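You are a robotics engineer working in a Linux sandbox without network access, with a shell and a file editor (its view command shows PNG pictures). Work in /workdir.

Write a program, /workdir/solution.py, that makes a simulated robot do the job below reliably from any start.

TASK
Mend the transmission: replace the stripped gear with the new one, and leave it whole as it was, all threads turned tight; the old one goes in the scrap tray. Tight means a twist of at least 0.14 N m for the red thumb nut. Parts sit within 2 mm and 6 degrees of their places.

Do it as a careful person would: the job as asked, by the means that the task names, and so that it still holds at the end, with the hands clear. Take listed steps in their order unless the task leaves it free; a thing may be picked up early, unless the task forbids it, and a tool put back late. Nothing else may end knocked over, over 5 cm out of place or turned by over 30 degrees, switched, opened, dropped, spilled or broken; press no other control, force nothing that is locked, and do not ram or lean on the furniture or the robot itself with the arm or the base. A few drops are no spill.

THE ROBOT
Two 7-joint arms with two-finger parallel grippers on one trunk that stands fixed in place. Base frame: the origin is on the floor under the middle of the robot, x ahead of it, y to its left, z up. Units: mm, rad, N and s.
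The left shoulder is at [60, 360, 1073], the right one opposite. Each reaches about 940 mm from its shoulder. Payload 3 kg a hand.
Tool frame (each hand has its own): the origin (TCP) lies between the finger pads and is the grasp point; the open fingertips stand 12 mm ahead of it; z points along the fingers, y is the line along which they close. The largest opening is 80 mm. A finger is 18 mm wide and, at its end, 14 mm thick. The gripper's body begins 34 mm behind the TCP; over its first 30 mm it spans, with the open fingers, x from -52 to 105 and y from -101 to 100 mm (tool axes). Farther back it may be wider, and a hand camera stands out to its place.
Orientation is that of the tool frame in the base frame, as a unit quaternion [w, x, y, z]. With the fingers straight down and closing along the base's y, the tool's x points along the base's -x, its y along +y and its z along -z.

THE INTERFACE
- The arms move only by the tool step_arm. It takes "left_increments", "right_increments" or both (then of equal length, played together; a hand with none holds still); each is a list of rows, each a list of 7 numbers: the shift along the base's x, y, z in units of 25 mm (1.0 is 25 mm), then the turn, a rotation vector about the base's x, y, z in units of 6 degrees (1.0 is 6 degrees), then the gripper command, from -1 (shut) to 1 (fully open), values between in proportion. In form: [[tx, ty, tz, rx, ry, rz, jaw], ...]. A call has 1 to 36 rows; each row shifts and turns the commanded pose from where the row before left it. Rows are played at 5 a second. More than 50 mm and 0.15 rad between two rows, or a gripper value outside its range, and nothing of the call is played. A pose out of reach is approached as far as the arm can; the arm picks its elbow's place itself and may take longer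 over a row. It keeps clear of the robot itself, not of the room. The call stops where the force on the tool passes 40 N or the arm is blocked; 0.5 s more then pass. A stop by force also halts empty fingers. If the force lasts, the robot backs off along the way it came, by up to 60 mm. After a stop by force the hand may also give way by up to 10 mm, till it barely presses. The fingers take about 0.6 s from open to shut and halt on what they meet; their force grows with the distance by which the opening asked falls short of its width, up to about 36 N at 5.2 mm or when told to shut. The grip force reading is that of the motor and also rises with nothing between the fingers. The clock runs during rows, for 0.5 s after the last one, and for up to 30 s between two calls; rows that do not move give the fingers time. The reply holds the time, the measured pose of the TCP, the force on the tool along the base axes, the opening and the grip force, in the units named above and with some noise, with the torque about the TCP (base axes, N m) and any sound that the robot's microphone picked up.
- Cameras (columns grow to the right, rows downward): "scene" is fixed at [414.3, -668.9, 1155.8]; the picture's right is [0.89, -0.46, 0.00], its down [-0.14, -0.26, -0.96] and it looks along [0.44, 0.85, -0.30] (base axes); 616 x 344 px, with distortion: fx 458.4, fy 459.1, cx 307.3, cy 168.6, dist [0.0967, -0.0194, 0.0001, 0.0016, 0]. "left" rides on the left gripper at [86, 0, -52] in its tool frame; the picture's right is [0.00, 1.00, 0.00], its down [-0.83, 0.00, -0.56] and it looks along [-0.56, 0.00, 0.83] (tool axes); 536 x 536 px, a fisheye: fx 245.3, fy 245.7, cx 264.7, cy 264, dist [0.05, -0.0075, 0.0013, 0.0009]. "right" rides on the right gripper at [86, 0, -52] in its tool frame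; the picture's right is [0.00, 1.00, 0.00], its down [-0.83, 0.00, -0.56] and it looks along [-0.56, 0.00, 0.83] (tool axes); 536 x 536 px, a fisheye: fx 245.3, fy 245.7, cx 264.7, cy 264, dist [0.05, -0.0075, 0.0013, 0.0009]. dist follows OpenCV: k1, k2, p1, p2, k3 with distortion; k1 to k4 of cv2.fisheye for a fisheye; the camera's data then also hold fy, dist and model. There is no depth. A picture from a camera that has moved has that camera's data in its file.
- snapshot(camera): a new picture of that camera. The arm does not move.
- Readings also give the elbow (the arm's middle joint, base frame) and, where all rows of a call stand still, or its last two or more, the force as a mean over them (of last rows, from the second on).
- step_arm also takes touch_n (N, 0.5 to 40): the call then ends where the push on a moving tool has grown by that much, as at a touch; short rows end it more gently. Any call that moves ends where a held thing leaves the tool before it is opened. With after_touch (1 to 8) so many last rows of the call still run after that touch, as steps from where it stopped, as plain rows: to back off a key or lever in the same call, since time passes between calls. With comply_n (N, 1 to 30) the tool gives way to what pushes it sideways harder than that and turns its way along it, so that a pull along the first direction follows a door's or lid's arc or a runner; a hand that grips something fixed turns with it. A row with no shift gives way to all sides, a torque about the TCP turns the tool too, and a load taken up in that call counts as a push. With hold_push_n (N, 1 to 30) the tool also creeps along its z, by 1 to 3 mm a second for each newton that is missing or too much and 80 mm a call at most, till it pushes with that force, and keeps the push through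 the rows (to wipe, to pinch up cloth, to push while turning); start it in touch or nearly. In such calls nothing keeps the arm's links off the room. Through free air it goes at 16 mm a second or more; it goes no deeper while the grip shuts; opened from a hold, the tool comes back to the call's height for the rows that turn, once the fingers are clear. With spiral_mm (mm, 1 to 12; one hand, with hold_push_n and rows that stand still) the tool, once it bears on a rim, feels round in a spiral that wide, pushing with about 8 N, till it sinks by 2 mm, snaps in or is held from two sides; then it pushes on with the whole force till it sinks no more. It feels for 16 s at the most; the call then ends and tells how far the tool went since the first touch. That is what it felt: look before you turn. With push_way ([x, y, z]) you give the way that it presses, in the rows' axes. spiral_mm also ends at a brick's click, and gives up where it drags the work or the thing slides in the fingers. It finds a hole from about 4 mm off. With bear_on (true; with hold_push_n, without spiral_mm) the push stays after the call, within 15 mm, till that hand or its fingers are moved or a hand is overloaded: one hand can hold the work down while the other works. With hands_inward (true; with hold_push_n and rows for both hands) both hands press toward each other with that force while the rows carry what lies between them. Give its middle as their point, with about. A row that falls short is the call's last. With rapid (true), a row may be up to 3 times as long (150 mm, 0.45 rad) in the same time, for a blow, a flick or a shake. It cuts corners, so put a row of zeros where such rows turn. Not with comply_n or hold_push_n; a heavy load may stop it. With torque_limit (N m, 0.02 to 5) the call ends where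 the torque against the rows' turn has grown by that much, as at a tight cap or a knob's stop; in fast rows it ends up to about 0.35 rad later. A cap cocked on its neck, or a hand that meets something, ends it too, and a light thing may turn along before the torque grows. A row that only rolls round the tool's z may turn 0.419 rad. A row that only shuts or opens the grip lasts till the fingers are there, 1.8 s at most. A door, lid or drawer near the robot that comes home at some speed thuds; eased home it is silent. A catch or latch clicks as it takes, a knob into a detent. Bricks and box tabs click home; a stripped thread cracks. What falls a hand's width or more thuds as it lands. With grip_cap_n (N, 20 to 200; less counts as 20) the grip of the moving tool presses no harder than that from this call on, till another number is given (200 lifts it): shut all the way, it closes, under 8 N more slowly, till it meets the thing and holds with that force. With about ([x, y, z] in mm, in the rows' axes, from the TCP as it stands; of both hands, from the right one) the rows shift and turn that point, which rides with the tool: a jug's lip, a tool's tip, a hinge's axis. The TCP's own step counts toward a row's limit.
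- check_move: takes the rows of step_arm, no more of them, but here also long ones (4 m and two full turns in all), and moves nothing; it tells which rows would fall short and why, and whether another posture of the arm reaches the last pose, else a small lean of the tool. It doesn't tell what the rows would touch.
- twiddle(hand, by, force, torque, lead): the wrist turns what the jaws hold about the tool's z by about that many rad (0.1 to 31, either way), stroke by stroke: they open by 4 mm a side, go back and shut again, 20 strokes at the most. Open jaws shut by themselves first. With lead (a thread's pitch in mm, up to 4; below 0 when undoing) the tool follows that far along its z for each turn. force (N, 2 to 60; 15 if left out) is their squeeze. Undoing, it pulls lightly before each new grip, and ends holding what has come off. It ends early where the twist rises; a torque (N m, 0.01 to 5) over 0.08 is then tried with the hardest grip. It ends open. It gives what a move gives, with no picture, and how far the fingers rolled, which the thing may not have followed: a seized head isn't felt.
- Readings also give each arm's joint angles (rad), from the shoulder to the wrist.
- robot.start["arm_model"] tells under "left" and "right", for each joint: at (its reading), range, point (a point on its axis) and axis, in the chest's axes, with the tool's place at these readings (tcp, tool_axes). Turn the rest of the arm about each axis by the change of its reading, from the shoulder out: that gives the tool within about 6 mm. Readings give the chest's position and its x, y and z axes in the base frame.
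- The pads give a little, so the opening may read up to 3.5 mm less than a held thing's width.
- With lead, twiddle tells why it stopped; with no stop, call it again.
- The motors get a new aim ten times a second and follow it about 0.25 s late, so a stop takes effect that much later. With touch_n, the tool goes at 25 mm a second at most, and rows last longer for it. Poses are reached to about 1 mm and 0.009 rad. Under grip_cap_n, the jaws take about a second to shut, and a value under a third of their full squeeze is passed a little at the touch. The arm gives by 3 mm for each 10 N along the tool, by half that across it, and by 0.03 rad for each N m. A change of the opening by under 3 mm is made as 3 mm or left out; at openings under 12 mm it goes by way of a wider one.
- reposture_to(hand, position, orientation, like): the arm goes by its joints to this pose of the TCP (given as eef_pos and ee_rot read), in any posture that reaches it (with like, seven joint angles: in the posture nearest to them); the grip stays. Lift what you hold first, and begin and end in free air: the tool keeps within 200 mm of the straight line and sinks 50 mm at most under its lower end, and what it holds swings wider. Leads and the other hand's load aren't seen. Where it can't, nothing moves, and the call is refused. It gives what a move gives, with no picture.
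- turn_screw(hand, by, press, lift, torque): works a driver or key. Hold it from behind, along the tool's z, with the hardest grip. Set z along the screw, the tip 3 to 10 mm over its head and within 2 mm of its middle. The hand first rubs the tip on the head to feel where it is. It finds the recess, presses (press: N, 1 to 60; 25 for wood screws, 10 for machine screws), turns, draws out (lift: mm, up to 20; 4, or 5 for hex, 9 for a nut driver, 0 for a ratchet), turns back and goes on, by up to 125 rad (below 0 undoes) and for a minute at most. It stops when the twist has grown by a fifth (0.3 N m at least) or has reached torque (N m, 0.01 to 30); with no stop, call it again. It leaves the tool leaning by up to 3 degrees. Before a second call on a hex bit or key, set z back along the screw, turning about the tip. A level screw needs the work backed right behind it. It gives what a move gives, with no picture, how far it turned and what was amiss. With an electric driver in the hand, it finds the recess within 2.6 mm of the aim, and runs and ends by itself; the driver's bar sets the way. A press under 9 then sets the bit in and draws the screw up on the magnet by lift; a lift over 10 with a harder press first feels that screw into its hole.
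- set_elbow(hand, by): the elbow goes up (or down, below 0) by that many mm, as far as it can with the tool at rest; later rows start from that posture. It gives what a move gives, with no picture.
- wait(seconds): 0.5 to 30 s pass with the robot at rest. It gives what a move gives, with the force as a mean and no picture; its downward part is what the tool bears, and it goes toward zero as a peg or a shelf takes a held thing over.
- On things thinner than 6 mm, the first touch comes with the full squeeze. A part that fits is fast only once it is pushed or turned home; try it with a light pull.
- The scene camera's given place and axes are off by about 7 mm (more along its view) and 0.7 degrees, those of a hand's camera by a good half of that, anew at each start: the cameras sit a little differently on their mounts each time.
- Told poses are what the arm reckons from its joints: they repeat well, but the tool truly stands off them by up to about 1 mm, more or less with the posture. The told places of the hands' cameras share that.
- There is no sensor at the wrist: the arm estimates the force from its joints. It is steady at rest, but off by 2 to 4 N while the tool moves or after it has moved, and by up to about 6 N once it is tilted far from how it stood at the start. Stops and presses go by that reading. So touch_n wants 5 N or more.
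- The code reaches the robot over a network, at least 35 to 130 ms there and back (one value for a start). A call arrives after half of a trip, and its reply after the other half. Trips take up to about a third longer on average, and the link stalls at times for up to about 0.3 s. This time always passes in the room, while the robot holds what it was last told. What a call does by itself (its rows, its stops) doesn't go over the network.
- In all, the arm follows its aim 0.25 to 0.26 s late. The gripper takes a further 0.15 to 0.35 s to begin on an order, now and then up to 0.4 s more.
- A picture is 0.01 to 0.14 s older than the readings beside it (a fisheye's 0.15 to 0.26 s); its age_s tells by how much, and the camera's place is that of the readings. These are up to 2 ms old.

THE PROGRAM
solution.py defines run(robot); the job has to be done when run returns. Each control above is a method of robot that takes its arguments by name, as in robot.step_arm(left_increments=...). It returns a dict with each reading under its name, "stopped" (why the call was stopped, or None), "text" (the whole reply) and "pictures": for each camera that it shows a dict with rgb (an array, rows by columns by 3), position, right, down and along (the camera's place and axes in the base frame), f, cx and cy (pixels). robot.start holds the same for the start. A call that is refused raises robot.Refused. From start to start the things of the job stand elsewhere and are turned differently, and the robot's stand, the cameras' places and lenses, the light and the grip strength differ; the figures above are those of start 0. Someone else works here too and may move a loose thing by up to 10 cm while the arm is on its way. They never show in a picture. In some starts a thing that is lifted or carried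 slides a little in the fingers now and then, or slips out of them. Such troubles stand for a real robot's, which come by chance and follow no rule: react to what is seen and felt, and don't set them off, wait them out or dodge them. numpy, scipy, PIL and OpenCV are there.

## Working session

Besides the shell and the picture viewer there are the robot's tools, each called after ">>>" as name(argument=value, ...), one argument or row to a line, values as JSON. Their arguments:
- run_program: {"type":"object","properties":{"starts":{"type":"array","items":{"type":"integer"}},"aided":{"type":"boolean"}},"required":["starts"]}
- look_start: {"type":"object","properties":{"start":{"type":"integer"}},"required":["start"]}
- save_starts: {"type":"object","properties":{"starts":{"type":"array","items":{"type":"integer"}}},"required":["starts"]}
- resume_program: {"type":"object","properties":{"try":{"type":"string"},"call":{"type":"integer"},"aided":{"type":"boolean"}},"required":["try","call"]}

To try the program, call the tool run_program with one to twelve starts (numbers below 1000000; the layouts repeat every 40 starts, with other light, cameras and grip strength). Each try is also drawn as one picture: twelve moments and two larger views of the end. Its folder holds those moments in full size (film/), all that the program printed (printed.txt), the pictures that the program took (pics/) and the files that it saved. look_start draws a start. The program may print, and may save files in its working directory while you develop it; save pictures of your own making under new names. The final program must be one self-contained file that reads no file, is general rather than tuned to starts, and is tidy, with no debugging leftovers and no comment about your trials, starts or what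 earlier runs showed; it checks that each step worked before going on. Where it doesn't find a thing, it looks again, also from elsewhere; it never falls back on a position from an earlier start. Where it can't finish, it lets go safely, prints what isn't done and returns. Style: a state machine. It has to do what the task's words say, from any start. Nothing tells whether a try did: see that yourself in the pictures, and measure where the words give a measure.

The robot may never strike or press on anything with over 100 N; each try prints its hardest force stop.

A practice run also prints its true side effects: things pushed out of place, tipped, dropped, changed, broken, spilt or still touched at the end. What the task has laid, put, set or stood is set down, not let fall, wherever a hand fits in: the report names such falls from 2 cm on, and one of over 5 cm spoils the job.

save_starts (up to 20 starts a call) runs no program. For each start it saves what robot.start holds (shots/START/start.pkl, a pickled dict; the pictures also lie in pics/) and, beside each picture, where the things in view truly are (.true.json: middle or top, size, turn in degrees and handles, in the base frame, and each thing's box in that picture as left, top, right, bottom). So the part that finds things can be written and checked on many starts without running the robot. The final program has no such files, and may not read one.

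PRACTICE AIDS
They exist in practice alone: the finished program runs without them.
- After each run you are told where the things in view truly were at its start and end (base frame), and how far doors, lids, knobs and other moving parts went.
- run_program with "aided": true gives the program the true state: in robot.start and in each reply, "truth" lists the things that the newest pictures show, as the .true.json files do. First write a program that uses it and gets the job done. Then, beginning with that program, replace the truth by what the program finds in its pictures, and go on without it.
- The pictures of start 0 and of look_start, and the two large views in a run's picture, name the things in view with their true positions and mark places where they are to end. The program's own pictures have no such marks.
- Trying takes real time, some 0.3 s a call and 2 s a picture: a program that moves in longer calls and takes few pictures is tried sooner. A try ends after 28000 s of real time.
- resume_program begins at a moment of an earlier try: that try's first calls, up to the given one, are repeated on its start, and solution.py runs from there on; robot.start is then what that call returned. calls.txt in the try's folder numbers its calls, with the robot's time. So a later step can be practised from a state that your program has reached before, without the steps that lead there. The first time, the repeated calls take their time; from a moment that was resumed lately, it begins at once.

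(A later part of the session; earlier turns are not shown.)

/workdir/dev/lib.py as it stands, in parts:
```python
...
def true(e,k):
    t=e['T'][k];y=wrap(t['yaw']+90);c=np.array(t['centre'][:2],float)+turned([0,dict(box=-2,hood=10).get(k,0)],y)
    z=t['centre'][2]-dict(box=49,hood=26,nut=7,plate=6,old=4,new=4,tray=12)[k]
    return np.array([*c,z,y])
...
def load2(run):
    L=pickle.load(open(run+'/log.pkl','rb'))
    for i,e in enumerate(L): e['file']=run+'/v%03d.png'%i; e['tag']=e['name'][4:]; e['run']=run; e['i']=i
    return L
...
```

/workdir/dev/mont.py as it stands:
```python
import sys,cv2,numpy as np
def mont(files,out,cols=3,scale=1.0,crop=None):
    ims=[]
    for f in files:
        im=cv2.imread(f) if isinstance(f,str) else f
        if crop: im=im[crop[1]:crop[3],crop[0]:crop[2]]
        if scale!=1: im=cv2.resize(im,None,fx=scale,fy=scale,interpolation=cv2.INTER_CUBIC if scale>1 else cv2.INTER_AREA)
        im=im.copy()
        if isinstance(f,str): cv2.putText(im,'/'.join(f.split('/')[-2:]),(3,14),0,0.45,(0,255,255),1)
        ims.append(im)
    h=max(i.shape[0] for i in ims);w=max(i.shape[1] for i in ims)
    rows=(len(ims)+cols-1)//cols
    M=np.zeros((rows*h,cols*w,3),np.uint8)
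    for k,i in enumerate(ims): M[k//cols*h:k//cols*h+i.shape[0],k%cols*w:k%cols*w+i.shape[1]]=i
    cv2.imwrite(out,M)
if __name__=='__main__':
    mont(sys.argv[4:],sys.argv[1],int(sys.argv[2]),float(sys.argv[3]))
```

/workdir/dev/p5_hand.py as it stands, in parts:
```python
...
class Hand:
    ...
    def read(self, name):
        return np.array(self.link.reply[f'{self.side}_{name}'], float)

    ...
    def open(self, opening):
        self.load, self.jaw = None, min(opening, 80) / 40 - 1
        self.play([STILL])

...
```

```bash
cd /workdir; grep -A60 "> nut_on" runs/051_start111/log.txt | cut -c1-220 | head -75; grep -H "TRUTH MOVED box" runs/051_start67/log.txt runs/051_start87/log.txt runs/051_start165/log.txt | cut -c1-150
```

```text
242   531  > nut_on
242   531   > reach_for nut [735.1  51.7 845.2]
246   536     located nut True [619.8 -48.6 747.2 -89.3] err [-0.2  0.4 -0.8  0. ] pic 39
249   542     located nut True [619.5 -48.8 747.2 -89.3] err [-0.5  0.2 -0.8  0. ] pic 40
256   548    at right [619.7 -48.3 760.7   0.    0.2] part-tcp [  0.3  -0.7 -12.7]
256   548   > take_hold nut
259   554   > line_up 0
262   557     located box True [735.2  51.7 747.2  -0.6] err [ 0.2 -0.3 -0.8 -0.6] pic 41
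262   557     !! SETBACK the thumb nut sits badly in the fingers | hand [735.4  52.2 884.1   0.1   0. ] | None
262   557  > recover
263   559   > lay_aside [735.2  51.7 747.2  -0.6]
266   562    > set_down [620.2 -48.3 766.    0.    0. ]
273   576      located nut True [620.2 -48.4 747.2 -89.7] err [-0.8 -0.4 -0.8 -0. ] pic 43
275   579  > nut_on
275   579   > reach_for nut [735.2  51.7 845.2]
279   582     located nut True [620.7 -48.2 747.2 -89.7] err [-0.3 -0.2 -0.8 -0. ] pic 44
282   588     located nut True [620.  -48.5 747.2 -89.7] err [-1.  -0.5 -0.8 -0. ] pic 45
289   595    at right [620.3 -48.2 760.9   0.2  -0. ] part-tcp [  0.7   0.2 -12.9]
289   595   > take_hold nut
290   596    ** STOP step_arm stopped in row 1 (right hand): the force on the tool passed its limit at 40 N (the readings are from after the stop); the commanded pose is now the measured one
290   596    !! SETBACK the fingers have missed the thumb nut | hand [619.7 -48.5 761.    0.2   0. ] | stopped in row 1 (right hand): the force on the tool passed its limit at 40 N (the readings are from after the stop);
290   596  > recover
292   599  > nut_on
292   599   > reach_for nut [735.2  51.7 845.2]
296   602     located nut True [621.  -48.3 747.2 -89.7] err [ 0.  -0.3 -0.8  0. ] pic 46
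299   608     located nut True [620.4 -48.6 747.2 -89.7] err [-0.6 -0.6 -0.8 -0. ] pic 47
306   615    at right [620.5 -48.6 760.9  -0.2   0. ] part-tcp [  0.5   0.6 -12.9]
306   615   > take_hold nut
309   621   > line_up 0
312   624     located box True [735.1  51.5 747.2  -0.6] err [ 0.1 -0.5 -0.8 -0.6] pic 48
312   624     load nut [-0.   0.2] [  1.9  -0.1 -13.9 -89.7] rel err [ 0.1  0.3 -0.5  0.6]
319   631     located box True [735.2  51.6 747.2  -0.5] err [ 0.2 -0.4 -0.8 -0.5] pic 49
319   631     load nut [0.  0.1] [  2.   -0.  -13.6 -89.7] rel err [-0.3  0.4 -0.3  0.5]
319   631   > slide_on [733.2  51.6 862.2   0.    0. ] 92
324   638    slid True over rest -0.8 shift [ 0.5 -0.2] F [ 2.2 -1.3  2.6]
325   699      twiddle right 31 20 1.0 0.1 [736.5  51.1 849.6 -70.6  -0.3] F [-1.   0.   0.1] Tz 0.39 16.93 g 0.1 nut [  0.   0.  89. 108.] None
328   765      twiddle right 31 20 1.0 0.1 [736.9  50.4 847.8 -69.8   0.1] F [-0.4 -0.8  1.4] Tz 0.05 16.93 g 0.1 nut [   0.    0.   86. -144.] None
331   795      twiddle right 31 20 1.0 0.1 [736.7  50.5 847.3   3.   -0. ] F [-0.2  0.1 -0.2] Tz 0.21 3.84 g 0.0 nut [  0.   0.  86. -12.] the twist at the wrist rose to the torque asked for
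333   797   > leave_mounted nut
337   800     located box True [736.   50.5 747.2  -0.4] err [-0.   0.5 -0.8 -0.4] pic 50
337   800     height nut 84.78
337   800  > tighten
337   800   > reach_for nut [736.   50.5 747.2  -0.4]
341   804     located nut True [736.   50.4 833.2  -0.3] err [ 0.   0.4 -0.8 -0. ] pic 51
344   807     located nut True [735.9  50.5 833.2  -0.4] err [-0.1  0.5 -0.8 -0. ] pic 52
348   812    at right [735.8  50.7 845.4  -0.    0.2] part-tcp [  0.2  -0.7 -11.4]
352   822      step_arm 10 [736.7  50.3 842.8 -44.9  -0.3] F [-0.7 -2.9  8.4] Tz 0.47 None g 36.1 nut [  0.   0.  86. -69.] None
358   836      twiddle right 0.4 20 1.0 0.15 [736.3  50.7 845.3 -22.7   0.2] F [-0.4  0.3  1.3] Tz 0.14 0.401 g 0.0 nut [  0.   0.  86. -69.] None
361   851      twiddle right 31 20 1.0 0.1 [735.6  50.8 845.2  -0.7   0.2] F [-0.5  1.   0.9] Tz 0.15 0.035 g 0.1 nut [  0.   0.  86. -69.] the twist at the wrist rose to the torque asked for
368   864   ** TRUTH MOVED box [-1.  1.  0.] yaw -90.0 -93.0 tilt 0
368   864      step_arm 10 [736.9  50.6 842.4 -44.3   0.2] F [ 1.5 -2.4 11.4] Tz 0.42 None g 36.2 nut [  0.1  -0.   86.  -81. ] None
373   882      twiddle right 0.4 20 1.0 0.15 [735.4  51.4 845.2 -10.4   0.5] F [-1.  -1.1 -0.8] Tz 0.12 0.035 g 0.0 nut [  0.1  -0.   86.  -81. ] the twist at the wrist rose to the torque asked for
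375   884   > leave_mounted nut
379   887     located box True [734.4  51.2 747.2  -3.7] err [-0.5  0.2 -0.8 -0.7] pic 53
379   887     height nut 84.88
379   887  > hood_on
379   887   > reach_for hood [734.4  51.2 845.2]
385   898     located hood True [629.8 264.5 747.2  -0.3] err [ 0.8 -1.5 -0.8 -0.3] pic 54
388   903     located hood True [629.7 264.6 747.2   0. ] err [ 0.7 -1.4 -0.8  0. ] pic 55
395   910    at left [629.4 264.4 792.5   0.    0. ] part-tcp [ -0.4   1.6 -44.5]
395   910   > take_hold hood
398   916   > line_up 0
401   920     located box True [735.2  50.7 747.2  -2.9] err [ 0.3 -0.3 -0.8  0.1] pic 56
401   920     load hood [-3.8 -0.2] [  0.4   0.  -45.   -0.6] rel err [ 0.6 -0.2 -0.6 -0.5]
406   926     located box True [735.4  50.5 747.2  -2.8] err [ 0.5 -0.5 -0.8  0.2] pic 57
406   926     load hood [-1.9 -0. ] [  0.4  -0.5 -44.5   0.1] rel err [ 0.6 -0.4 -0.5 -0. ]
406   926   > slide_on [735.   51.  897.6  -2.9   0. ] 55.40
411   934    slid True over rest -0.6 shift [0.4 0.2] F [-2.2 -0.5  3.1]
412   936   ** HEARD snap
412   936      step_arm 26 [735.3  51.  845.6  -2.9  -0.6] F [-12.    4.5  26. ] Tz 0.0 None g 22.2 nut [  0.1  -0.   86.  -81. ] None
413   937   > leave_mounted hood
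418   942     located box True [735.2  50.9 747.2  -2.5] err [ 0.3 -0.1 -0.8  0.5] pic 58
418   942     height hood 54.34
418   942  > inspect
421   946    located tray True [751.  244.1 747.2  -0.1] err [ 1.  -0.9 -0.8 -0.1] pic 59
runs/051_start67/log.txt:331   807   ** TRUTH MOVED box [-1.  3.  0.] yaw -90.0 -93.0 tilt 0
runs/051_start87/log.txt: 44    77    ** TRUTH MOVED box [0. 3. 0.] yaw -90.0 -90.0 tilt 0
runs/051_start87/log.txt:331   799   ** TRUTH MOVED box [0. 1. 0.] yaw -91.0 -93.0 tilt 0
runs/051_start165/log.txt:298   685   ** TRUTH MOVED box [-1.  0.  0.] yaw -90.0 -92.0 tilt 0
```

```bash
cd /workdir; for r in runs/051_*; do echo "$r $(grep -A3 '> unclip' $r/log.txt | grep -E 'unclip|HEARD|MOVED|take' | awk '{print $1,$4,$5}' | tr '\n' '|')"; done; cat > dev/t38.py <<'P'
exec(open('dev/lib.py').read())
import sys
for run in sorted(glob.glob('runs/%s_*'%sys.argv[1])):
    L=load2(run); b0=true(L[0],'box'); last=b0; out=[]
    for e in L:
        b=true(e,'box')
        if abs(b-last).max()>0.9: out.append('%s %s'%(e['tag'].split('.')[0],(b-b0)[[0,1,3]].round().astype(int))); last=b
    print(run[5:],'; '.join(out))
P
python3 dev/t38.py 051
```

```text
runs/051_start111 39 unclip |43 TRUTH MOVED|43 HEARD pop|44 take_hold hood|
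runs/051_start116 38 unclip |42 HEARD pop|43 take_hold hood|
runs/051_start130 40 unclip |44 HEARD pop|45 take_hold hood|
runs/051_start144 39 unclip |44 HEARD pop|44 take_hold hood|
runs/051_start157 39 unclip |41 HEARD pop|42 take_hold hood|
runs/051_start165 39 unclip |41 HEARD pop|42 take_hold hood|
runs/051_start19 40 unclip |44 HEARD pop|45 take_hold hood|
runs/051_start20 39 unclip |41 HEARD pop|42 take_hold hood|
runs/051_start67 39 unclip |44 TRUTH MOVED|44 HEARD pop|44 take_hold hood|
runs/051_start80 36 unclip |40 HEARD pop|41 take_hold hood|
runs/051_start87 40 unclip |44 TRUTH MOVED|44 TRUTH MOVED|44 TRUTH MOVED|
runs/051_start93 39 unclip |44 HEARD pop|44 take_hold hood|
051_start111 hood_off [0 2 0]; nut_on [1 0 0]; tighten [ 0  1 -3]
051_start116 hood_off [0 1 0]; gear_in [-1 -2 -1]; nut_on [-1 -2  0]; tighten [-1 -2 -1]
051_start130 hood_off [0 1 0]
051_start144 hood_off [0 1 0]; nut_off [-1  1  0]; tighten [ 0  0 -1]
051_start157 hood_off [0 1 0]; nut_on [0 0 0]
051_start165 hood_off [0 1 0]; nut_off [0 0 0]; nut_off [0 1 0]; plate_on [0 0 0]; nut_on [-2  0 -2]
051_start19 hood_off [0 1 0]; nut_off [-1  0  0]; nut_on [-1 -1  0]
051_start20 hood_off [0 1 0]; nut_on [0 0 0]; tighten [1 0 0]
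051_start67 hood_off [0 2 0]; nut_on [-1  2  0]; tighten [-2  3 -3]; hood_on [-2  4 -3]
051_start80 hood_off [0 1 0]; nut_off [-1  1  0]; gear_out [0 1 0]; nut_on [-2 -1 -2]; tighten [-1 -1 -4]
051_start87 hood_off [0 3 0]; nut_on [ 0  3 -1]; tighten [-1  4 -3]; hood_on [ 0  4 -3]
051_start93 hood_off [0 1 0]; nut_off [-1  2  2]; nut_on [-1  1  2]
```

```bash
cd /workdir/dev; cat build.sh; wc -l p*.py; cat p7_job.py
```

```text
#!/bin/bash
cd /workdir/dev
python3 - "$@" <<'P'
import sys,re
parts=[open(f+'.py').read().strip('\n') for f in 'p1_geom p2_shapes p3_view p4_find p5_hand p6_bench p7_job'.split()]
s='\n\n\n'.join(parts)+'\n'
for extra in sys.argv[1:]: s+=open(extra+'.py').read()
open('/workdir/solution.py','w').write(s)
P
python3 -m py_compile /workdir/solution.py; python3 -m pyflakes /workdir/solution.py 2>/dev/null; wc -l /workdir/solution.py
  101 p1_geom.py
  123 p2_shapes.py
  181 p3_view.py
   83 p4_find.py
  205 p5_hand.py
  122 p6_bench.py
  531 p7_job.py
 1346 total
# ------------------------------------------------------------------------ job

YAWS = np.arange(-210, 211, 15)
TILTS = (0, 12, -12, 20, -20, 25, -25, 32, -32)
THREAD_START = 92     # the nut's height over the board where its thread begins
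THREAD_PITCH = 1.0
HOOD_ON_CATCH = 55.4  # the hood's height over the board before it is pressed home
SNUG = 0.1            # N m; the transmission bears this much without being held
TIGHT = 0.15          # N m; a little over what the task asks
RETRIES = 4


class State(Enum):
    SURVEY = 'finding the things'
    HOOD_OFF = 'taking off the hood'
    NUT_OFF = 'taking off the thumb nut'
    PLATE_OFF = 'taking off the pressure plate'
    GEAR_OUT = 'putting the stripped gear in the scrap tray'
    GEAR_IN = 'fitting the new gear'
    PLATE_ON = 'fitting the pressure plate'
    NUT_ON = 'screwing on the thumb nut'
    TIGHTEN = 'tightening the thumb nut'
    HOOD_ON = 'fitting the hood'
    INSPECT = 'the last check'
    DONE = 'done'


class Job:
    """The states of the repair, each of which gives the next, and the skills that they use."""

    def __init__(self, robot):
        self.link = Link(robot)
        self.hands = [Hand(self.link, side) for side in ('right', 'left')]
        self.bench = None
        self.hand = None

    # Choosing a hand and its stance

    def nearest(self, point):
        return min(self.hands, key=lambda hand: gap(hand.shoulder, point) - hand.inward)

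    def serves(self, hand, goal):
        return hand is self.nearest(goal) or hand.reaches(stance_at(goal))

    def safe_z(self):
        """The height at which the hand at work, and what it holds, pass over everything."""
        return self.bench.level + 123 + max(12, self.hand.load_rise if self.hand.load else 0)

    def best_stance(self, hand, point, part, liking=0.0, yaws=YAWS, tilts=(0,), least_room=3):
        """The cost and stance of the best way to have the open fingers round a part at a point."""
        points = self.bench.obstacles(but=part)
        distances = np.hypot(*(points - point[:3])[:, :2].T)
        points = points[(distances > max(21, part.width / 2 + 1)) & (distances < 190)]
        best = np.inf, None
        for tilt, yaw in product(tilts, yaws):
            stance = raised(stance_at(point, yaw, tilt), min(abs(tilt) / 7, 3))
            cost = 4 * abs(tilt) + 0.1 * abs(yaw - liking)
            if cost < best[0] and hand.reaches(stance):
                room = clearance(stance, part.width + 14, points, self.bench.level)
                cost += 3 * max(0, 14 - room)
                if room > least_room and cost < best[0]:
                    best = cost, stance
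        return best

    def choose_grip(self, part, goal):
        pose, options = self.bench.pose(part), []
        for hand in self.hands:
            cost, stance = self.best_stance(hand, pose[:3] + part.rise * UP, part,
                                            liking=pose[3] if part is HOOD else 0, tilts=TILTS)
            stretch = gap(hand.shoulder, pose) + gap(hand.shoulder, goal)
            cost += 45 * (not self.serves(hand, goal)) + 0.02 * stretch + 2.5 * (hand is not self.hand)
            options.append((cost, hand, stance))
        _, hand, stance = min(options, key=lambda option: option[0])
        if stance is None:
            raise Setback(f'no hand gets at the {part.name}')
        return hand, stance

    def choose_spot(self, spots, tilts):
        """The best stance in which to set the held part down on one of the spots."""
        hand, best = self.hand, (np.inf, None)
        liking = -hand.load_turn if hand.load is HOOD else 0
        for spot in spots:
            if gap(spot, spots[0]) > best[0]:
                break
            cost, stance = self.best_stance(hand, spot + hand.load_rise * UP, hand.load, liking, tilts=tilts)
            if cost + gap(spot, spots[0]) < best[0]:
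                best = cost + gap(spot, spots[0]), stance
        if best[1] is None:
            raise Setback(f'there is no room to set the {hand.load.name} down')
        return best[1]

    # Looking

    def employ(self, hand):
        """Makes a hand the one at work, with the other out of its way."""
        for other in self.hands:
            if other is not hand and gap(other.position, other.rest) > 20:
                other.travel(other.rest, other.rest[2] - 100)
        self.hand = hand

    def circle_board(self):
        """Pictures of the board from all round, by the hand at work."""
        hand, board, views = self.hand, self.bench.board, []
        low, high = hand.yaw_range(hand.toward(board))
        rounds = np.linspace(low + 15, high - 15, 4)[::hand.inward]
        shifts = [(0, 0, 250), (-40, -70, 165), (0, 0, 165), (-40, 70, 165), (0, 0, 165), (-30, 0, 165)]
        for shift, yaw in zip(shifts, [0, *rounds, 0]):
            hand.travel(stance_at(hand.toward(board[:3] + shift), yaw), board[2] + 160)
            views.append(hand.look())
        return views

    def calibrate(self, views):
        self.hand.correction, board, agreement = calibrate(views, self.bench.board)
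        if agreement < 0.4:
            raise Setback(f"the {self.hand.side} camera does not make out the board's edges")
        self.hand.calibrated = True
        return board

    def use(self, hand):
        self.employ(hand)
        if not hand.calibrated:
            self.calibrate(self.circle_board())

    def locate(self, thing):
        """Finds a thing from where the hand stands, or else from elsewhere. Tells if it stayed put."""
        hand, bench, before = self.hand, self.bench, self.bench.pose(thing)
        view = hand.look()
        bench.review(view)
        if bench.update(view, thing):
            return np.linalg.norm((bench.pose(thing) - before)[:3]) < 5
        middle = bench.board[:2]
        lookouts = [(before[:2], 170, 0, 130), (before[:2], 200, 90, 130), (middle, 250, 180, 330),
                    (middle + (-50, 150), 220, 0, 330), (middle + (-50, -150), 220, 0, 330)]
        for place, height, turn, radius in lookouts:
            point = hand.toward([*place, bench.level + height])
            low, high = hand.yaw_range(point)
            hand.travel(stance_at(point, np.clip(turn * hand.inward, low, high)), self.safe_z())
            if bench.update(hand.look(), thing, radius):
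                return False
        raise Setback(f'the {thing.name} is nowhere to be seen')

    def see_load(self, view):
        """The pose of the held part, which may have slid down in the fingers."""
        hand, part = self.hand, self.hand.load
        fits = [fit([view], part.shape, hand.load_pose - (0, 0, slide, 0), [0.5, 0.5, 1.5, 5])
                for slide in np.arange(0, part.overlap, 2)]
        slide = hand.load_pose[2] - max(fits, key=lambda f: f[1] + 0.01 * f[0][2])[0][2]
        if slide > 1.6:
            hand.load_rise += slide
        pose, agreement = find(view, part.shape, hand.load_pose, 4, 36)[0]
        if agreement < 0.45 or hand.load_rise > part.rise + 0.55 * part.overlap:
            raise Setback(f'the {part.name} sits badly in the fingers')
        hand.load_turn = pose[3] - hand.stance[3]
        return pose

    # Handling

    def reach_for(self, part, goal):
        """Brings the open fingers of the best hand round a part."""
        for _ in range(5):
            hand, stance = self.choose_grip(part, goal)
            self.use(hand)
            hand.open(part.width + 20)
            hand.travel(stance, self.safe_z())
            if not self.locate(part):
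                continue
            stance = self.best_stance(hand, self.bench.pose(part)[:3] + part.rise * UP, part,
                                      yaws=[stance[3]], tilts=[stance[4]], least_room=1)[1]
            if stance is None:
                continue
            hand.move(raised(stance, 20), 10, touch_n=12)
            if self.locate(part):
                break
        else:
            raise Setback(f'the {part.name} does not stay where it is seen')
        stance[:2] = self.bench.pose(part)[:2]
        hand.settle(raised(stance, 20))
        if hand.feel_down(stance, 8, pace=4) and hand.position[2] > stance[2] + 2.5:
            raise Setback(f'the fingers do not get round the {part.name}')
        hand.settle(stance)

    def take_hold(self, part):
        """Shuts the fingers on a part and lifts it clear."""
        hand, bench, pose = self.hand, self.bench, self.bench.pose(part)
        hand.shut(part.squeeze)
        if abs(hand.opening - part.width) > 2.5:
            raise Setback(f'the fingers have missed the {part.name}')
        hand.load, hand.load_rise, hand.load_turn = part, hand.position[2] - pose[2], pose[3] - hand.stance[3]
        bench.mounted.pop(part, None)
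        bench.places.pop(part, None)
        hand.move(raised(hand.stance, 34), 5)
        hand.rise(self.safe_z())

    def set_down(self, stance):
        """Lowers the held part till it rests, lets go and sees where it lies."""
        hand, part = self.hand, self.hand.load
        hand.move(raised(stance, 28), 12, touch_n=12)
        touched = hand.feel_down(raised(stance, -8), 5, pace=3)
        if not touched or hand.position[2] > stance[2] + part.overlap + 2:
            raise Setback(f'the {part.name} does not come to rest where it should')
        self.bench.note_laid(part, hand.load_pose)
        hand.open(part.width + 9)
        hand.move(raised(hand.stance, 40), 8)
        self.locate(part)
        hand.rise(self.safe_z())

    def lay_aside(self, goal):
        """Sets the held part down on the board, where the hand that serves the goal gets at it."""
        hand, bench, part = self.hand, self.bench, self.hand.load
        shaft, taker = bench.places[GEARBOX], self.nearest(goal)
        wish = shaft[:2] + np.multiply(part.lane, (1, self.nearest(shaft).inward))
        radius = np.hypot(*part.shape.skin[:, :2].T).max() + 8
        for _ in range(3):
            spots = [spot for spot in bench.free_spots(wish, radius) if taker.reaches(stance_at(spot + (12, 0, 0)))]
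            stance = self.choose_spot(spots, [round(hand.stance[4])])
            if abs(hand.stance - stance)[[0, 1, 3]].max() < 5:
                return self.set_down(stance)
            hand.travel(stance, self.safe_z())
            bench.review(hand.look())
        raise Setback(f'no place stays free for the {part.name}')

    def pick_up(self, part, goal):
        self.reach_for(part, goal)
        if part is NUT and NUT in self.bench.mounted:
            self.unscrew()
        if part is HOOD and HOOD in self.bench.mounted:
            self.unclip()
        self.take_hold(part)

    def fetch(self, part, thing):
        """Gets a part into an upright hand that serves the thing, by way of the board if need be."""
        for _ in range(3):
            goal = self.bench.pose(thing)[:3] + (SHAFT_TOP if thing is GEARBOX else 0) * UP
            self.pick_up(part, goal)
            if abs(self.hand.stance[4]) < 3 and self.serves(self.hand, goal):
                return
            self.lay_aside(goal)
        raise Setback(f'the {part.name} cannot be brought to the {thing.name}')

    def take_off(self, part):
        self.pick_up(part, self.bench.places[GEARBOX])
        self.lay_aside(self.bench.places[GEARBOX])

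    def unclip(self):
        """Draws the hood off its catch. A grip a little to one side keeps it from snapping back in."""
        hand = self.hand
        grip = hand.stance
        grip[:2] += turned((0, 2.5), grip[3])
        hand.settle(grip)
        self.link.sounds = ''
        hand.shut(HOOD.squeeze)
        height, force = hand.position[2], hand.read('ft_force')[2]
        hand.move(raised(grip, 9), 4)
        if force - hand.read('ft_force')[2] > 5 and not self.link.sounds.endswith('pop'):
            hand.move(grip, 2)
            raise Setback('the transmission hangs on the hood')
        self.bench.mounted[HOOD] += hand.position[2] - height

    def unscrew(self):
        """Turns the nut off its thread, after which it hangs a little low in the fingers."""
        for _ in range(6):
            if 'come off' in self.hand.twiddle(by=-31, force=25, lead=-THREAD_PITCH):
                self.bench.mounted[NUT] = self.hand.position[2] - self.bench.level - NUT.rise - 3
                return
        raise Setback('the thumb nut does not come off')

    def screw_down(self):
        """Runs the nut down its thread till the twist rises."""
        for _ in range(5):
            if 'rose' in self.hand.twiddle(by=31, force=20, lead=THREAD_PITCH, torque=SNUG):
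                return
        raise Setback('the thumb nut does not run down its thread')

    def line_up(self, skew):
        """Brings the held part over the shaft and turns it to fit, but for the skew."""
        hand, bench, part = self.hand, self.bench, self.hand.load
        height = SHAFT_TOP + (7 if part is HOOD else 3)
        pose = hand.load_pose
        for attempt in range(6):
            shaft, here = bench.places[GEARBOX], hand.stance
            period = part.shape.period or 15
            fitting = here[3] + wrap(shaft[3] + skew - pose[3], period) if part.shape.period else 0
            seat = np.r_[shaft[:2], bench.level + part.seat + hand.load_rise]
            stance = self.best_stance(hand, seat, part, here[3] if attempt else 0,
                                      fitting + period * np.arange(-14, 15))[1]
            if stance is None:
                raise Setback(f'the hand cannot hold the {part.name} over the shaft')
            stance[:2] -= turned((pose - here[:4])[:2], stance[3] - here[3])
            stance = raised(stance, height - part.seat)
            if attempt > 1 and (abs(stance - here) < (1.2, 1.2, 2, 3, 1)).all():
                return stance
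            if attempt == 0 or abs(stance - here).max() > 6:
                hand.travel(stance, self.safe_z())
            if attempt:
                hand.move(stance, 8, touch_n=12)
                hand.settle(stance)
            self.locate(GEARBOX)
            pose = self.see_load(hand.view)
        raise Setback(f'the {part.name} does not line up with the shaft')

    def slide_on(self, stance, rest):
        """Lowers the held part along its guide, and tells whether it got down to where it rests."""
        hand, part = self.hand, self.hand.load
        base = self.bench.level + hand.load_rise
        entry = at_level(stance, base + part.entry + 3)
        if not hand.feel_down(entry, 10, pace=5):
            hand.settle(entry)
        hand.feel_down(at_level(stance, base + rest - 3), 7, pace=1.5)
        height = hand.position[2] - base
        if height > rest + 1.5:
            on_rim = height > part.entry - 2
            hand.press(10, [STILL] * (2 if on_rim else 12), **({'spiral_mm': 2.5} if on_rim else {}))
            height = hand.position[2] - base
            hand.ease(8)
        return height < rest + np.clip((part.entry - rest) / 2, 1.5, 4)

    def mount(self, part, rest):
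        """Fetches a part and puts it on the transmission, still holding it."""
        self.fetch(part, GEARBOX)
        for skew in (0, 0, 4, -4):
            stance = self.line_up(skew)
            if self.slide_on(stance, rest):
                return
            self.hand.move(at_level(self.hand.stance, stance[2]), 5)
        raise Setback(f'the {part.name} does not go on')

    def leave_mounted(self, part):
        """Lets go of a part on the transmission and sees that it sits on its seat."""
        hand, bench = self.hand, self.bench
        hand.open(part.width + 14)
        bench.mounted[part] = part.seat
        hand.move(at_level(hand.stance, self.safe_z()), 8)
        self.locate(GEARBOX)
        height = bench.height_on_shaft(hand.view, part)
        if height is not None and height > part.seat + 3:
            bench.mounted[part] = height
            raise Setback(f'the {part.name} stands {height - part.seat:.0f} mm proud of its seat')

    # The states

    def find_board(self):
        sightings = [sight_board(hand.picture(self.link.robot.start)) for hand in self.hands]
        lookouts = list(product(self.hands, (0, 150, -150)))
        while not any(whole for _, whole in sightings):
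            if not lookouts:
                raise Setback('the repair board is nowhere to be seen')
            hand, aside = lookouts.pop(0)
            glimpses = [board[:2] for board, _ in sightings if board is not None]
            x, y = glimpses[-1] if glimpses else hand.rest[:2] + (200, 0)
            self.employ(hand)
            hand.travel(hand.toward([x, y + aside, hand.rest[2] - 30]), hand.rest[2] - 30)
            sightings.append(sight_board(hand.look()))
        return next(board for board, whole in sightings if whole)

    def find_things(self, views):
        bench = self.bench
        bench.places.clear()
        for thing in (GEARBOX, TRAY, NEW_GEAR):
            if not any(bench.search(view, thing, bench.board, 300, swing)
                       for swing, view in product((20, 180), views)):
                raise Setback(f'the {thing.name} is nowhere to be seen')

    def touch_board(self):
        """The board's height, felt with the fingertips."""
        hand, bench = self.hand, self.bench
        hand.open(40)
        spots = bench.free_spots(bench.board[:2] - (115, 0), 60)
        for spot in spots:
            stance = stance_at(spot + FINGERTIP * UP)
            if hand.reaches(stance) and clearance(raised(stance, -15), 40, bench.obstacles(), -np.inf) > 12:
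                hand.travel(stance, self.safe_z() + 20)
                hand.move(raised(stance, 30), 12, touch_n=12)
                touched = hand.feel_down(raised(stance, -25), 5)
                level = hand.position[2] - FINGERTIP
                hand.rise(self.safe_z())
                if touched:
                    return level
                break
        raise Setback('the board cannot be felt')

    def survey(self):
        self.bench = bench = Bench(self.find_board())
        self.employ(self.nearest(bench.board))
        views = self.circle_board()
        bench.board = self.calibrate(views)
        self.find_things(views)
        sunk = self.touch_board() - bench.level
        bench.board[2] += sunk
        bench.board = self.calibrate(views)
        for pose in bench.places.values():
            pose[2] += sunk
        return State.HOOD_OFF

    def hood_off(self):
        self.take_off(HOOD)
        return State.NUT_OFF

    def nut_off(self):
        self.take_off(NUT)
        return State.PLATE_OFF

    def plate_off(self):
        self.take_off(PLATE)
        return State.GEAR_OUT

    def gear_out(self):
        bench = self.bench
        self.fetch(OLD_GEAR, TRAY)
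        hand = self.hand
        for _ in range(4):
            tray = bench.places[TRAY]
            spots = [placed([(x, y, TRAY_FLOOR)], tray)[0] for x, y in product((0, -8, 8, -16, 16), repeat=2)]
            stance = self.choose_spot(sorted(spots, key=lambda spot: gap(spot, tray)), TILTS[:5])
            hand.travel(stance, self.safe_z())
            if self.locate(TRAY):
                break
        else:
            raise Setback('the scrap tray does not stay where it is seen')
        stance[:2] += (bench.places[TRAY] - tray)[:2]
        self.set_down(stance)
        if not bench.in_tray(bench.pose(OLD_GEAR)):
            raise Setback('the stripped gear is not in the tray')
        return State.INSPECT if HOOD in bench.mounted else State.GEAR_IN

    def gear_in(self):
        self.mount(NEW_GEAR, NEW_GEAR.seat)
        self.leave_mounted(NEW_GEAR)
        return State.PLATE_ON

    def plate_on(self):
        self.mount(PLATE, PLATE.seat)
        self.leave_mounted(PLATE)
        return State.NUT_ON

    def nut_on(self):
        self.mount(NUT, THREAD_START)
        self.bench.mounted[NUT] = THREAD_START
        self.screw_down()
        self.leave_mounted(NUT)
        return State.TIGHTEN

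    def tighten(self):
        """Turns the snug nut till the fingers slide on it, pressing down so that the transmission stays put.

        The wrist then tries the twist. If that isn't felt, the nut gets a second stroke from snug.
        """
        self.reach_for(NUT, self.bench.places[GEARBOX])
        hand = self.hand
        grip = hand.stance
        for _ in range(2):
            hand.settle(grip + (0, 0, 0, 45, 0))
            hand.shut()
            if abs(hand.opening - NUT.width) > 2.5:
                raise Setback('the fingers have missed the thumb nut')
            hand.press(10, [(0, 0, 0, 0, 0, -3)] * 30)
            hand.open(NUT.width + 12)
            hand.ease(11)
            hand.settle(grip)
            if 'rose' in hand.twiddle(by=0.4, force=20, lead=THREAD_PITCH, torque=TIGHT):
                break
            self.screw_down()
        self.leave_mounted(NUT)
        return State.HOOD_ON

    def hood_on(self):
        self.mount(HOOD, HOOD_ON_CATCH)
        hand = self.hand
        before, self.link.sounds = hand.position[2], ''
        hand.press(26, [STILL] * 8)
        home = 'snap' in self.link.sounds or hand.position[2] < before - 1
        hand.ease(20)
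        if not home:
            raise Setback('the hood does not snap home')
        self.leave_mounted(HOOD)
        return State.INSPECT

    def inspect(self):
        hand, bench = self.hand, self.bench
        hand.travel(hand.toward(bench.places[TRAY][:3] + (-40, 0, 170)), self.safe_z())
        self.locate(TRAY)
        self.locate(OLD_GEAR)
        return State.DONE if bench.in_tray(bench.pose(OLD_GEAR)) else State.GEAR_OUT

    # After a setback

    def recover(self):
        """Leaves the hand at work empty and clear of the things."""
        hand, bench = self.hand, self.bench
        if not hand or not bench:
            return
        if hand.load:
            try:
                hand.check_load()
                hand.rise(self.safe_z())
                self.lay_aside(bench.places[GEARBOX])
            except Setback:
                self.let_go()
        hand.open(max(hand.opening + 6, 30))
        hand.rise(self.safe_z())

    def let_go(self):
        """Lowers whatever is still held till it rests, and opens."""
        hand, part = self.hand, self.hand.load
        if part:
            self.bench.note_laid(part, hand.load_pose)
            hand.load = None
            if hand.opening > part.width - 4:
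                hand.feel_down(at_level(hand.stance, self.bench.level), 6, pace=4)


def run(robot):
    job = Job(robot)
    state, setbacks = State.SURVEY, 0
    while state is not State.DONE and setbacks <= RETRIES:
        try:
            if setbacks:
                job.recover()
            state, setbacks = getattr(job, state.name.lower())(), 0
        except Setback as setback:
            print(f'While {state.value}: {setback}.')
            setbacks += 1
    try:
        job.recover()
        job.employ(None)
    except Setback as setback:
        print(f'While drawing back: {setback}.')
    if state is State.DONE:
        print('The transmission is mended, and the stripped gear is in the scrap tray.')
    else:
        left = list(State)[list(State).index(state):-1]
        print('Not done:', '; '.join(step.value for step in left) + '.')
```

```bash
cd /workdir/dev; cat p6_bench.py p5_hand.py
```

```text
# ---------------------------------------------------------------------- bench

class Bench:
    """What is known of the things on the repair board."""

    def __init__(self, board):
        self.board = board
        self.places = {}   # the poses of the things that stand or lie by themselves
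        self.mounted = {part: part.seat for part in (OLD_GEAR, PLATE, NUT, HOOD)}

    @property
    def level(self):
        return self.board[2]

    def pose(self, thing):
        if thing in self.mounted:
            return self.places[GEARBOX] + (0, 0, self.mounted[thing], 0)
        return self.places[thing]

    def shape(self, thing):
        """A thing's shape; that of the transmission takes in the mounted parts."""
        shape = copy(thing.shape)
        for part, height in self.mounted.items() if thing is GEARBOX else ():
            shape.opaque = shape.opaque + [(discs, low + height, high + height)
                                           for discs, low, high in part.shape.opaque]
            shape.skin = np.r_[shape.skin, part.shape.skin + height * UP]
            shape.height = max(shape.height, height + part.shape.height)
        return shape

    def others(self, thing):
        return [(self.shape(other), pose) for other, pose in self.places.items() if other is not thing]

    def obstacles(self, but=None):
        return np.concatenate([placed(shape.skin, pose) for shape, pose in self.others(but)])

    def off_board(self, points):
        return outside(turned(points[..., :2] - self.board[:2], -self.board[3]), MAT)

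    def in_tray(self, point):
        tray = self.places.get(TRAY)
        return tray is not None and abs(turned(point[:2] - tray[:2], -tray[3])).max() < 45

    def supports(self, thing, pose):
        """The heights of what a thing may lie on at a place, the likeliest first."""
        if thing is NEW_GEAR and gap(pose, self.places.get(PEG, pose)) < 12:
            return [self.level + PEG_LEDGE, self.level]
        if isinstance(thing, Part) and self.in_tray(pose):
            return [self.level + TRAY_FLOOR]
        return [self.level - 4 * (self.off_board(pose) > 0)]

    def note_laid(self, part, pose):
        self.places[part] = np.r_[pose[:2], self.supports(part, pose)[0], pose[3]]

    def believes(self, view, thing, pose, agreement, others):
        share = Trace(view, self.shape(thing), pose, others).share
        if np.less((agreement, share), thing.shape.sure).any() or self.off_board(pose) > 120:
            return False
        return thing not in (OLD_GEAR, NEW_GEAR) or is_brass(view, pose) == (thing is OLD_GEAR)

    def confirm(self, view, thing, guess, swing=30):
        """Notes the pose of a thing that shows close to the guess, and tells whether it does."""
        shape, others = self.shape(thing), self.others(thing) + view.held
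        pose, agreement = find(view, shape, guess, 2 * shape.grain, swing, others)[0]
        if not self.believes(view, thing, pose, agreement, others):
            return False
        self.places[thing] = np.r_[pose[:2], guess[2], wrap(pose[3])]
        if thing is NEW_GEAR and pose[2] > self.level + PEG_LEDGE - 1:
            self.places[PEG] = np.r_[pose[:2], self.level, 0]
        return True

    def search(self, view, thing, guess, radius, swing):
        """Like confirm, for a thing that may be anywhere within the radius."""
        shape, others = self.shape(thing), self.others(thing) + view.held
        for pose, agreement in find(view, shape, guess, radius, swing, others, slack=4):
            sight = np.r_[pose[:3] + shape.height / 2 * UP - view.place, 0]
            if self.believes(view, thing, pose, agreement, others) and any(
                    self.confirm(view, thing, pose + sight * (z - pose[2]) / sight[2])
                    for z in self.supports(thing, pose)):
                return True
        return False

    def height_on_shaft(self, view, part):
        """How high over the board a part sits on the shaft, or None if it is not seen there."""
        base = self.places[GEARBOX]
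        poses = base + np.outer(part.seat + np.arange(-1, 14), (0, 0, 1, 0))
        start = poses[rate(view, part.shape, poses, 0.8).argmax()]
        pose, agreement = fit([view], part.shape, start, [0.1, 0.1, 3, 5 if part.shape.period else 0.01])
        return pose[2] - self.level if agreement > 0.45 else None

    def update(self, view, thing, radius=130):
        """Finds a thing again: where it was, or round there, or fallen back on the shaft."""
        if thing in self.mounted:
            thing = GEARBOX
        last = self.places[thing]
        if (self.confirm(view, thing, last, 30 if isinstance(thing, Part) else 0)
                or self.search(view, thing, last, radius, 180 if radius > 130 else 40)):
            return True
        height = self.height_on_shaft(view, thing) if isinstance(thing, Part) else None
        if height is not None:
            self.mounted[thing] = height
            del self.places[thing]
        return height is not None

    def review(self, view):
        """Looks for the things that should show well but are no longer where they were."""
        for thing, pose in list(self.places.items()):
            shape, others = self.shape(thing), self.others(thing) + view.held
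            if thing is PEG or gap(pose, view.place) > 220 or Trace(view, shape, pose, others).share < shape.sure[1]:
                continue
            if fit([view], shape, pose, [3, 3, 1, 3], others)[1] < shape.sure[0] - 0.05:
                self.search(view, thing, pose, 130, 40)

    def free_spots(self, wish, radius):
        """Places on the board with this much room round them, the nearest to the wish first."""
        line = np.arange(-304, 305, 8)
        spots = wish[:2] + np.stack(np.meshgrid(line, line), -1).reshape(-1, 2)
        spots = spots[self.off_board(spots) < 5 - min(radius, 42)]
        spots = spots[KDTree(self.obstacles()[:, :2]).query(spots)[0] > radius]
        spots = [np.r_[spot, self.level] for spot in spots if not self.in_tray(spot)]
        return sorted(spots, key=lambda spot: gap(spot, wish))


# ---------------------------------------------------------------------- hands

class Setback(Exception):
    """A step has not worked. It may be tried again."""


class Dropped(Setback):
    """The held part has left the fingers."""


def stance_at(point, yaw=0.0, tilt=0.0):
    return np.array([*point[:3], yaw, tilt], float)


def raised(stance, by):
    return stance + (0, 0, by, 0, 0)


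def at_level(stance, z):
    return raised(stance, z - stance[2])


def attitude_of(stances):
    return Rotation.from_euler('ZY', np.asarray(stances)[..., 3:], degrees=True) * FINGERS_DOWN


def clearance(stance, opening, points, floor):
    """How far the hand, with its fingers at this opening, keeps from the points and the floor."""
    attitude, half = attitude_of(stance).as_matrix(), opening / 2
    boxes = np.array([((-9, -half - 15, -12), (9, half + 15, 12)),
                      ((-15, -half - 26, -34), (15, half + 26, -12)),
                      ((-52, -101, -64), (105, 101, -34)),
                      ((-60, -105, -200), (115, 105, -64))], float)
    local = (points - stance[:3]) @ attitude
    beyond = np.maximum(boxes[:, :1] - local, local - boxes[:, 1:])
    lowest = stance[2] + np.minimum(boxes[2:, 0] * attitude[2], boxes[2:, 1] * attitude[2]).sum(1).min()
    return min(np.linalg.norm(np.maximum(beyond, 0), axis=-1).min(initial=np.inf), 2 * (lowest - floor))


class Link:
    """The robot, with its newest readings and the sounds that it has heard."""

    def __init__(self, robot):
        self.robot, self.reply, self.sounds = robot, robot.start, ''

    def call(self, control, **arguments):
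        try:
            reply = getattr(self.robot, control)(**arguments)
        except self.robot.Refused as refusal:
            raise Setback(f'{control} was refused: {refusal}') from None
        self.reply = {**self.reply, **reply}
        self.sounds += str(reply.get('heard') or '')
        return reply


class Hand:
    """One arm with its gripper and camera."""

    def __init__(self, link, side):
        self.link, self.side = link, side
        self.inward = 1 if side == 'right' else -1
        model = link.robot.start['arm_model'][side]
        self.shoulder = np.array(link.robot.start['chest position']) + model['point'][0]
        self.roll_range = np.degrees(model['range'][6])
        self.rest = stance_at(self.shoulder + (370, 80 * self.inward, 0))
        self.jaw = 1.0
        self.correction, self.calibrated = np.zeros(6), False
        self.load, self.load_rise, self.load_turn = None, 0.0, 0.0
        self.view = None

    def read(self, name):
        return np.array(self.link.reply[f'{self.side}_{name}'], float)

    @property
    def position(self):
        return self.read('eef_pos')

    @property
    def attitude(self):
        return Rotation.from_quat(np.roll(self.read('ee_rot'), -1))

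    @property
    def opening(self):
        return float(self.read('gripper_width'))

    @property
    def stance(self):
        yaw, tilt, _ = (self.attitude * FINGERS_DOWN.inv()).as_euler('ZYX', degrees=True)
        about = self.bearing(self.position) - self.inward * np.degrees(self.read('joint angles')[6])
        return stance_at(self.position, about + wrap(yaw - about), tilt)

    @property
    def load_pose(self):
        return self.stance[:4] + (0, 0, -self.load_rise, self.load_turn)

    def bearing(self, point):
        return np.degrees(np.arctan2(point[1] - self.shoulder[1], point[0] - self.shoulder[0]))

    def yaw_range(self, point):
        low, high = sorted(self.bearing(point) - self.inward * self.roll_range)
        return low + 25, high - 25

    def reaches(self, stance):
        along = attitude_of(stance).apply(UP)
        wrist = stance[:3] - 207 * along - self.shoulder
        stretch = np.hypot(wrist @ along, np.linalg.norm(np.cross(wrist, along)) - 88)
        low, high = self.yaw_range(stance)
        return 300 < stretch < 715 and low <= stance[3] <= high

    def toward(self, point):
        """The upright stance nearest to a point that is well within reach."""
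        way = np.asarray(point[:2]) - self.shoulder[:2]
        return stance_at([*(self.shoulder[:2] + unit(way) * np.clip(np.hypot(*way), 430, 770)), point[2]])

    def picture(self, reply):
        held = [(self.load.shape, self.load_pose)] if self.load else []
        return View(reply['pictures'][self.side], self.position, self.attitude, self.opening,
                    self.correction, held)

    def look(self):
        self.link.call('wait', seconds=0.5)
        self.check_load()
        self.view = self.picture(self.link.call('snapshot', camera=self.side))
        return self.view

    def check_load(self, stopped=''):
        if self.load and ('left the tool' in stopped or self.opening < self.load.width - 4):
            raise Dropped(f'the {self.load.name} has slipped out of the fingers')

    def play(self, steps, **options):
        """Plays steps of mm and degrees, and tells why they were stopped, if they were."""
        rows = [[*map(float, np.divide(step, (25, 25, 25, 6, 6, 6))), self.jaw] for step in steps]
        for first in range(0, len(rows), 36):
            reply = self.link.call('step_arm', **{f'{self.side}_increments': rows[first:first + 36]}, **options)
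            self.check_load(reply['stopped'] or '')
            if reply['stopped']:
                return reply['stopped']
        return None

    def head_for(self, goal, pace, **options):
        here = self.stance
        count = int(max(np.linalg.norm((goal - here)[:3]) / pace, abs(goal - here)[3:].sum() / 7)) + 1
        path = np.linspace(here, goal, count + 1)
        attitudes = Rotation.concatenate([self.attitude, attitude_of(path[1:])])
        turns = (attitudes[1:] * attitudes[:-1].inv()).as_rotvec(degrees=True)
        return self.play(np.c_[np.diff(path[:, :3], axis=0), turns], **options)

    def move(self, goal, pace=25, **options):
        """Goes through free air to a stance."""
        for _ in range(3):
            stopped = self.head_for(goal, pace, **options)
            if stopped:
                raise Setback(f'the {self.side} hand has met something')
            if abs(self.stance - goal).max() < 3:
                return
        raise Setback(f'the {self.side} hand falls short of its aim')

    def settle(self, goal):
        for _ in range(3):
            if (abs(self.stance - goal) < (0.2, 0.2, 0.4, 0.5, 0.5)).all():
                return
            self.move(goal, 8)

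    def rise(self, z):
        if self.position[2] < z - 2:
            self.move(at_level(self.stance, z), 15)

    def travel(self, goal, safe_z):
        """Goes to a stance at or above the safe height."""
        self.rise(safe_z)
        self.move(at_level(goal, max(goal[2], safe_z)), 20 if self.load else 35)

    def feel_down(self, goal, force, pace=2):
        """Sinks toward a stance, and tells whether it touched: a true touch comes twice at one height."""
        height = np.inf
        while self.head_for(goal, pace, touch_n=force):
            if self.position[2] > height - 1:
                return True
            height = self.position[2]
        return False

    def press(self, force, steps, **options):
        """Plays steps while pushing along the fingers."""
        return self.play(steps, hold_push_n=force, **options)

    def ease(self, force):
        """Takes back the depth that a push has left in the commanded pose."""
        self.play([(0, 0, 0.2 * force, 0, 0, 0)] * 3)

    def open(self, opening):
        self.load, self.jaw = None, min(opening, 80) / 40 - 1
        self.play([STILL])

    def shut(self, squeeze=200):
        self.jaw = -1.0
        self.play([STILL] * 2, grip_cap_n=squeeze)

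    def twiddle(self, **arguments):
        """Turns what the jaws are round, and tells why that stopped, if it did."""
        self.load, yaw = None, self.stance[3]
        stopped = self.link.call('twiddle', hand=self.side, **arguments)['stopped'] or ''
        if 'come off' not in stopped:
            self.open(NUT.width + 12)
            self.move(stance_at(self.position, yaw))
        return stopped
```

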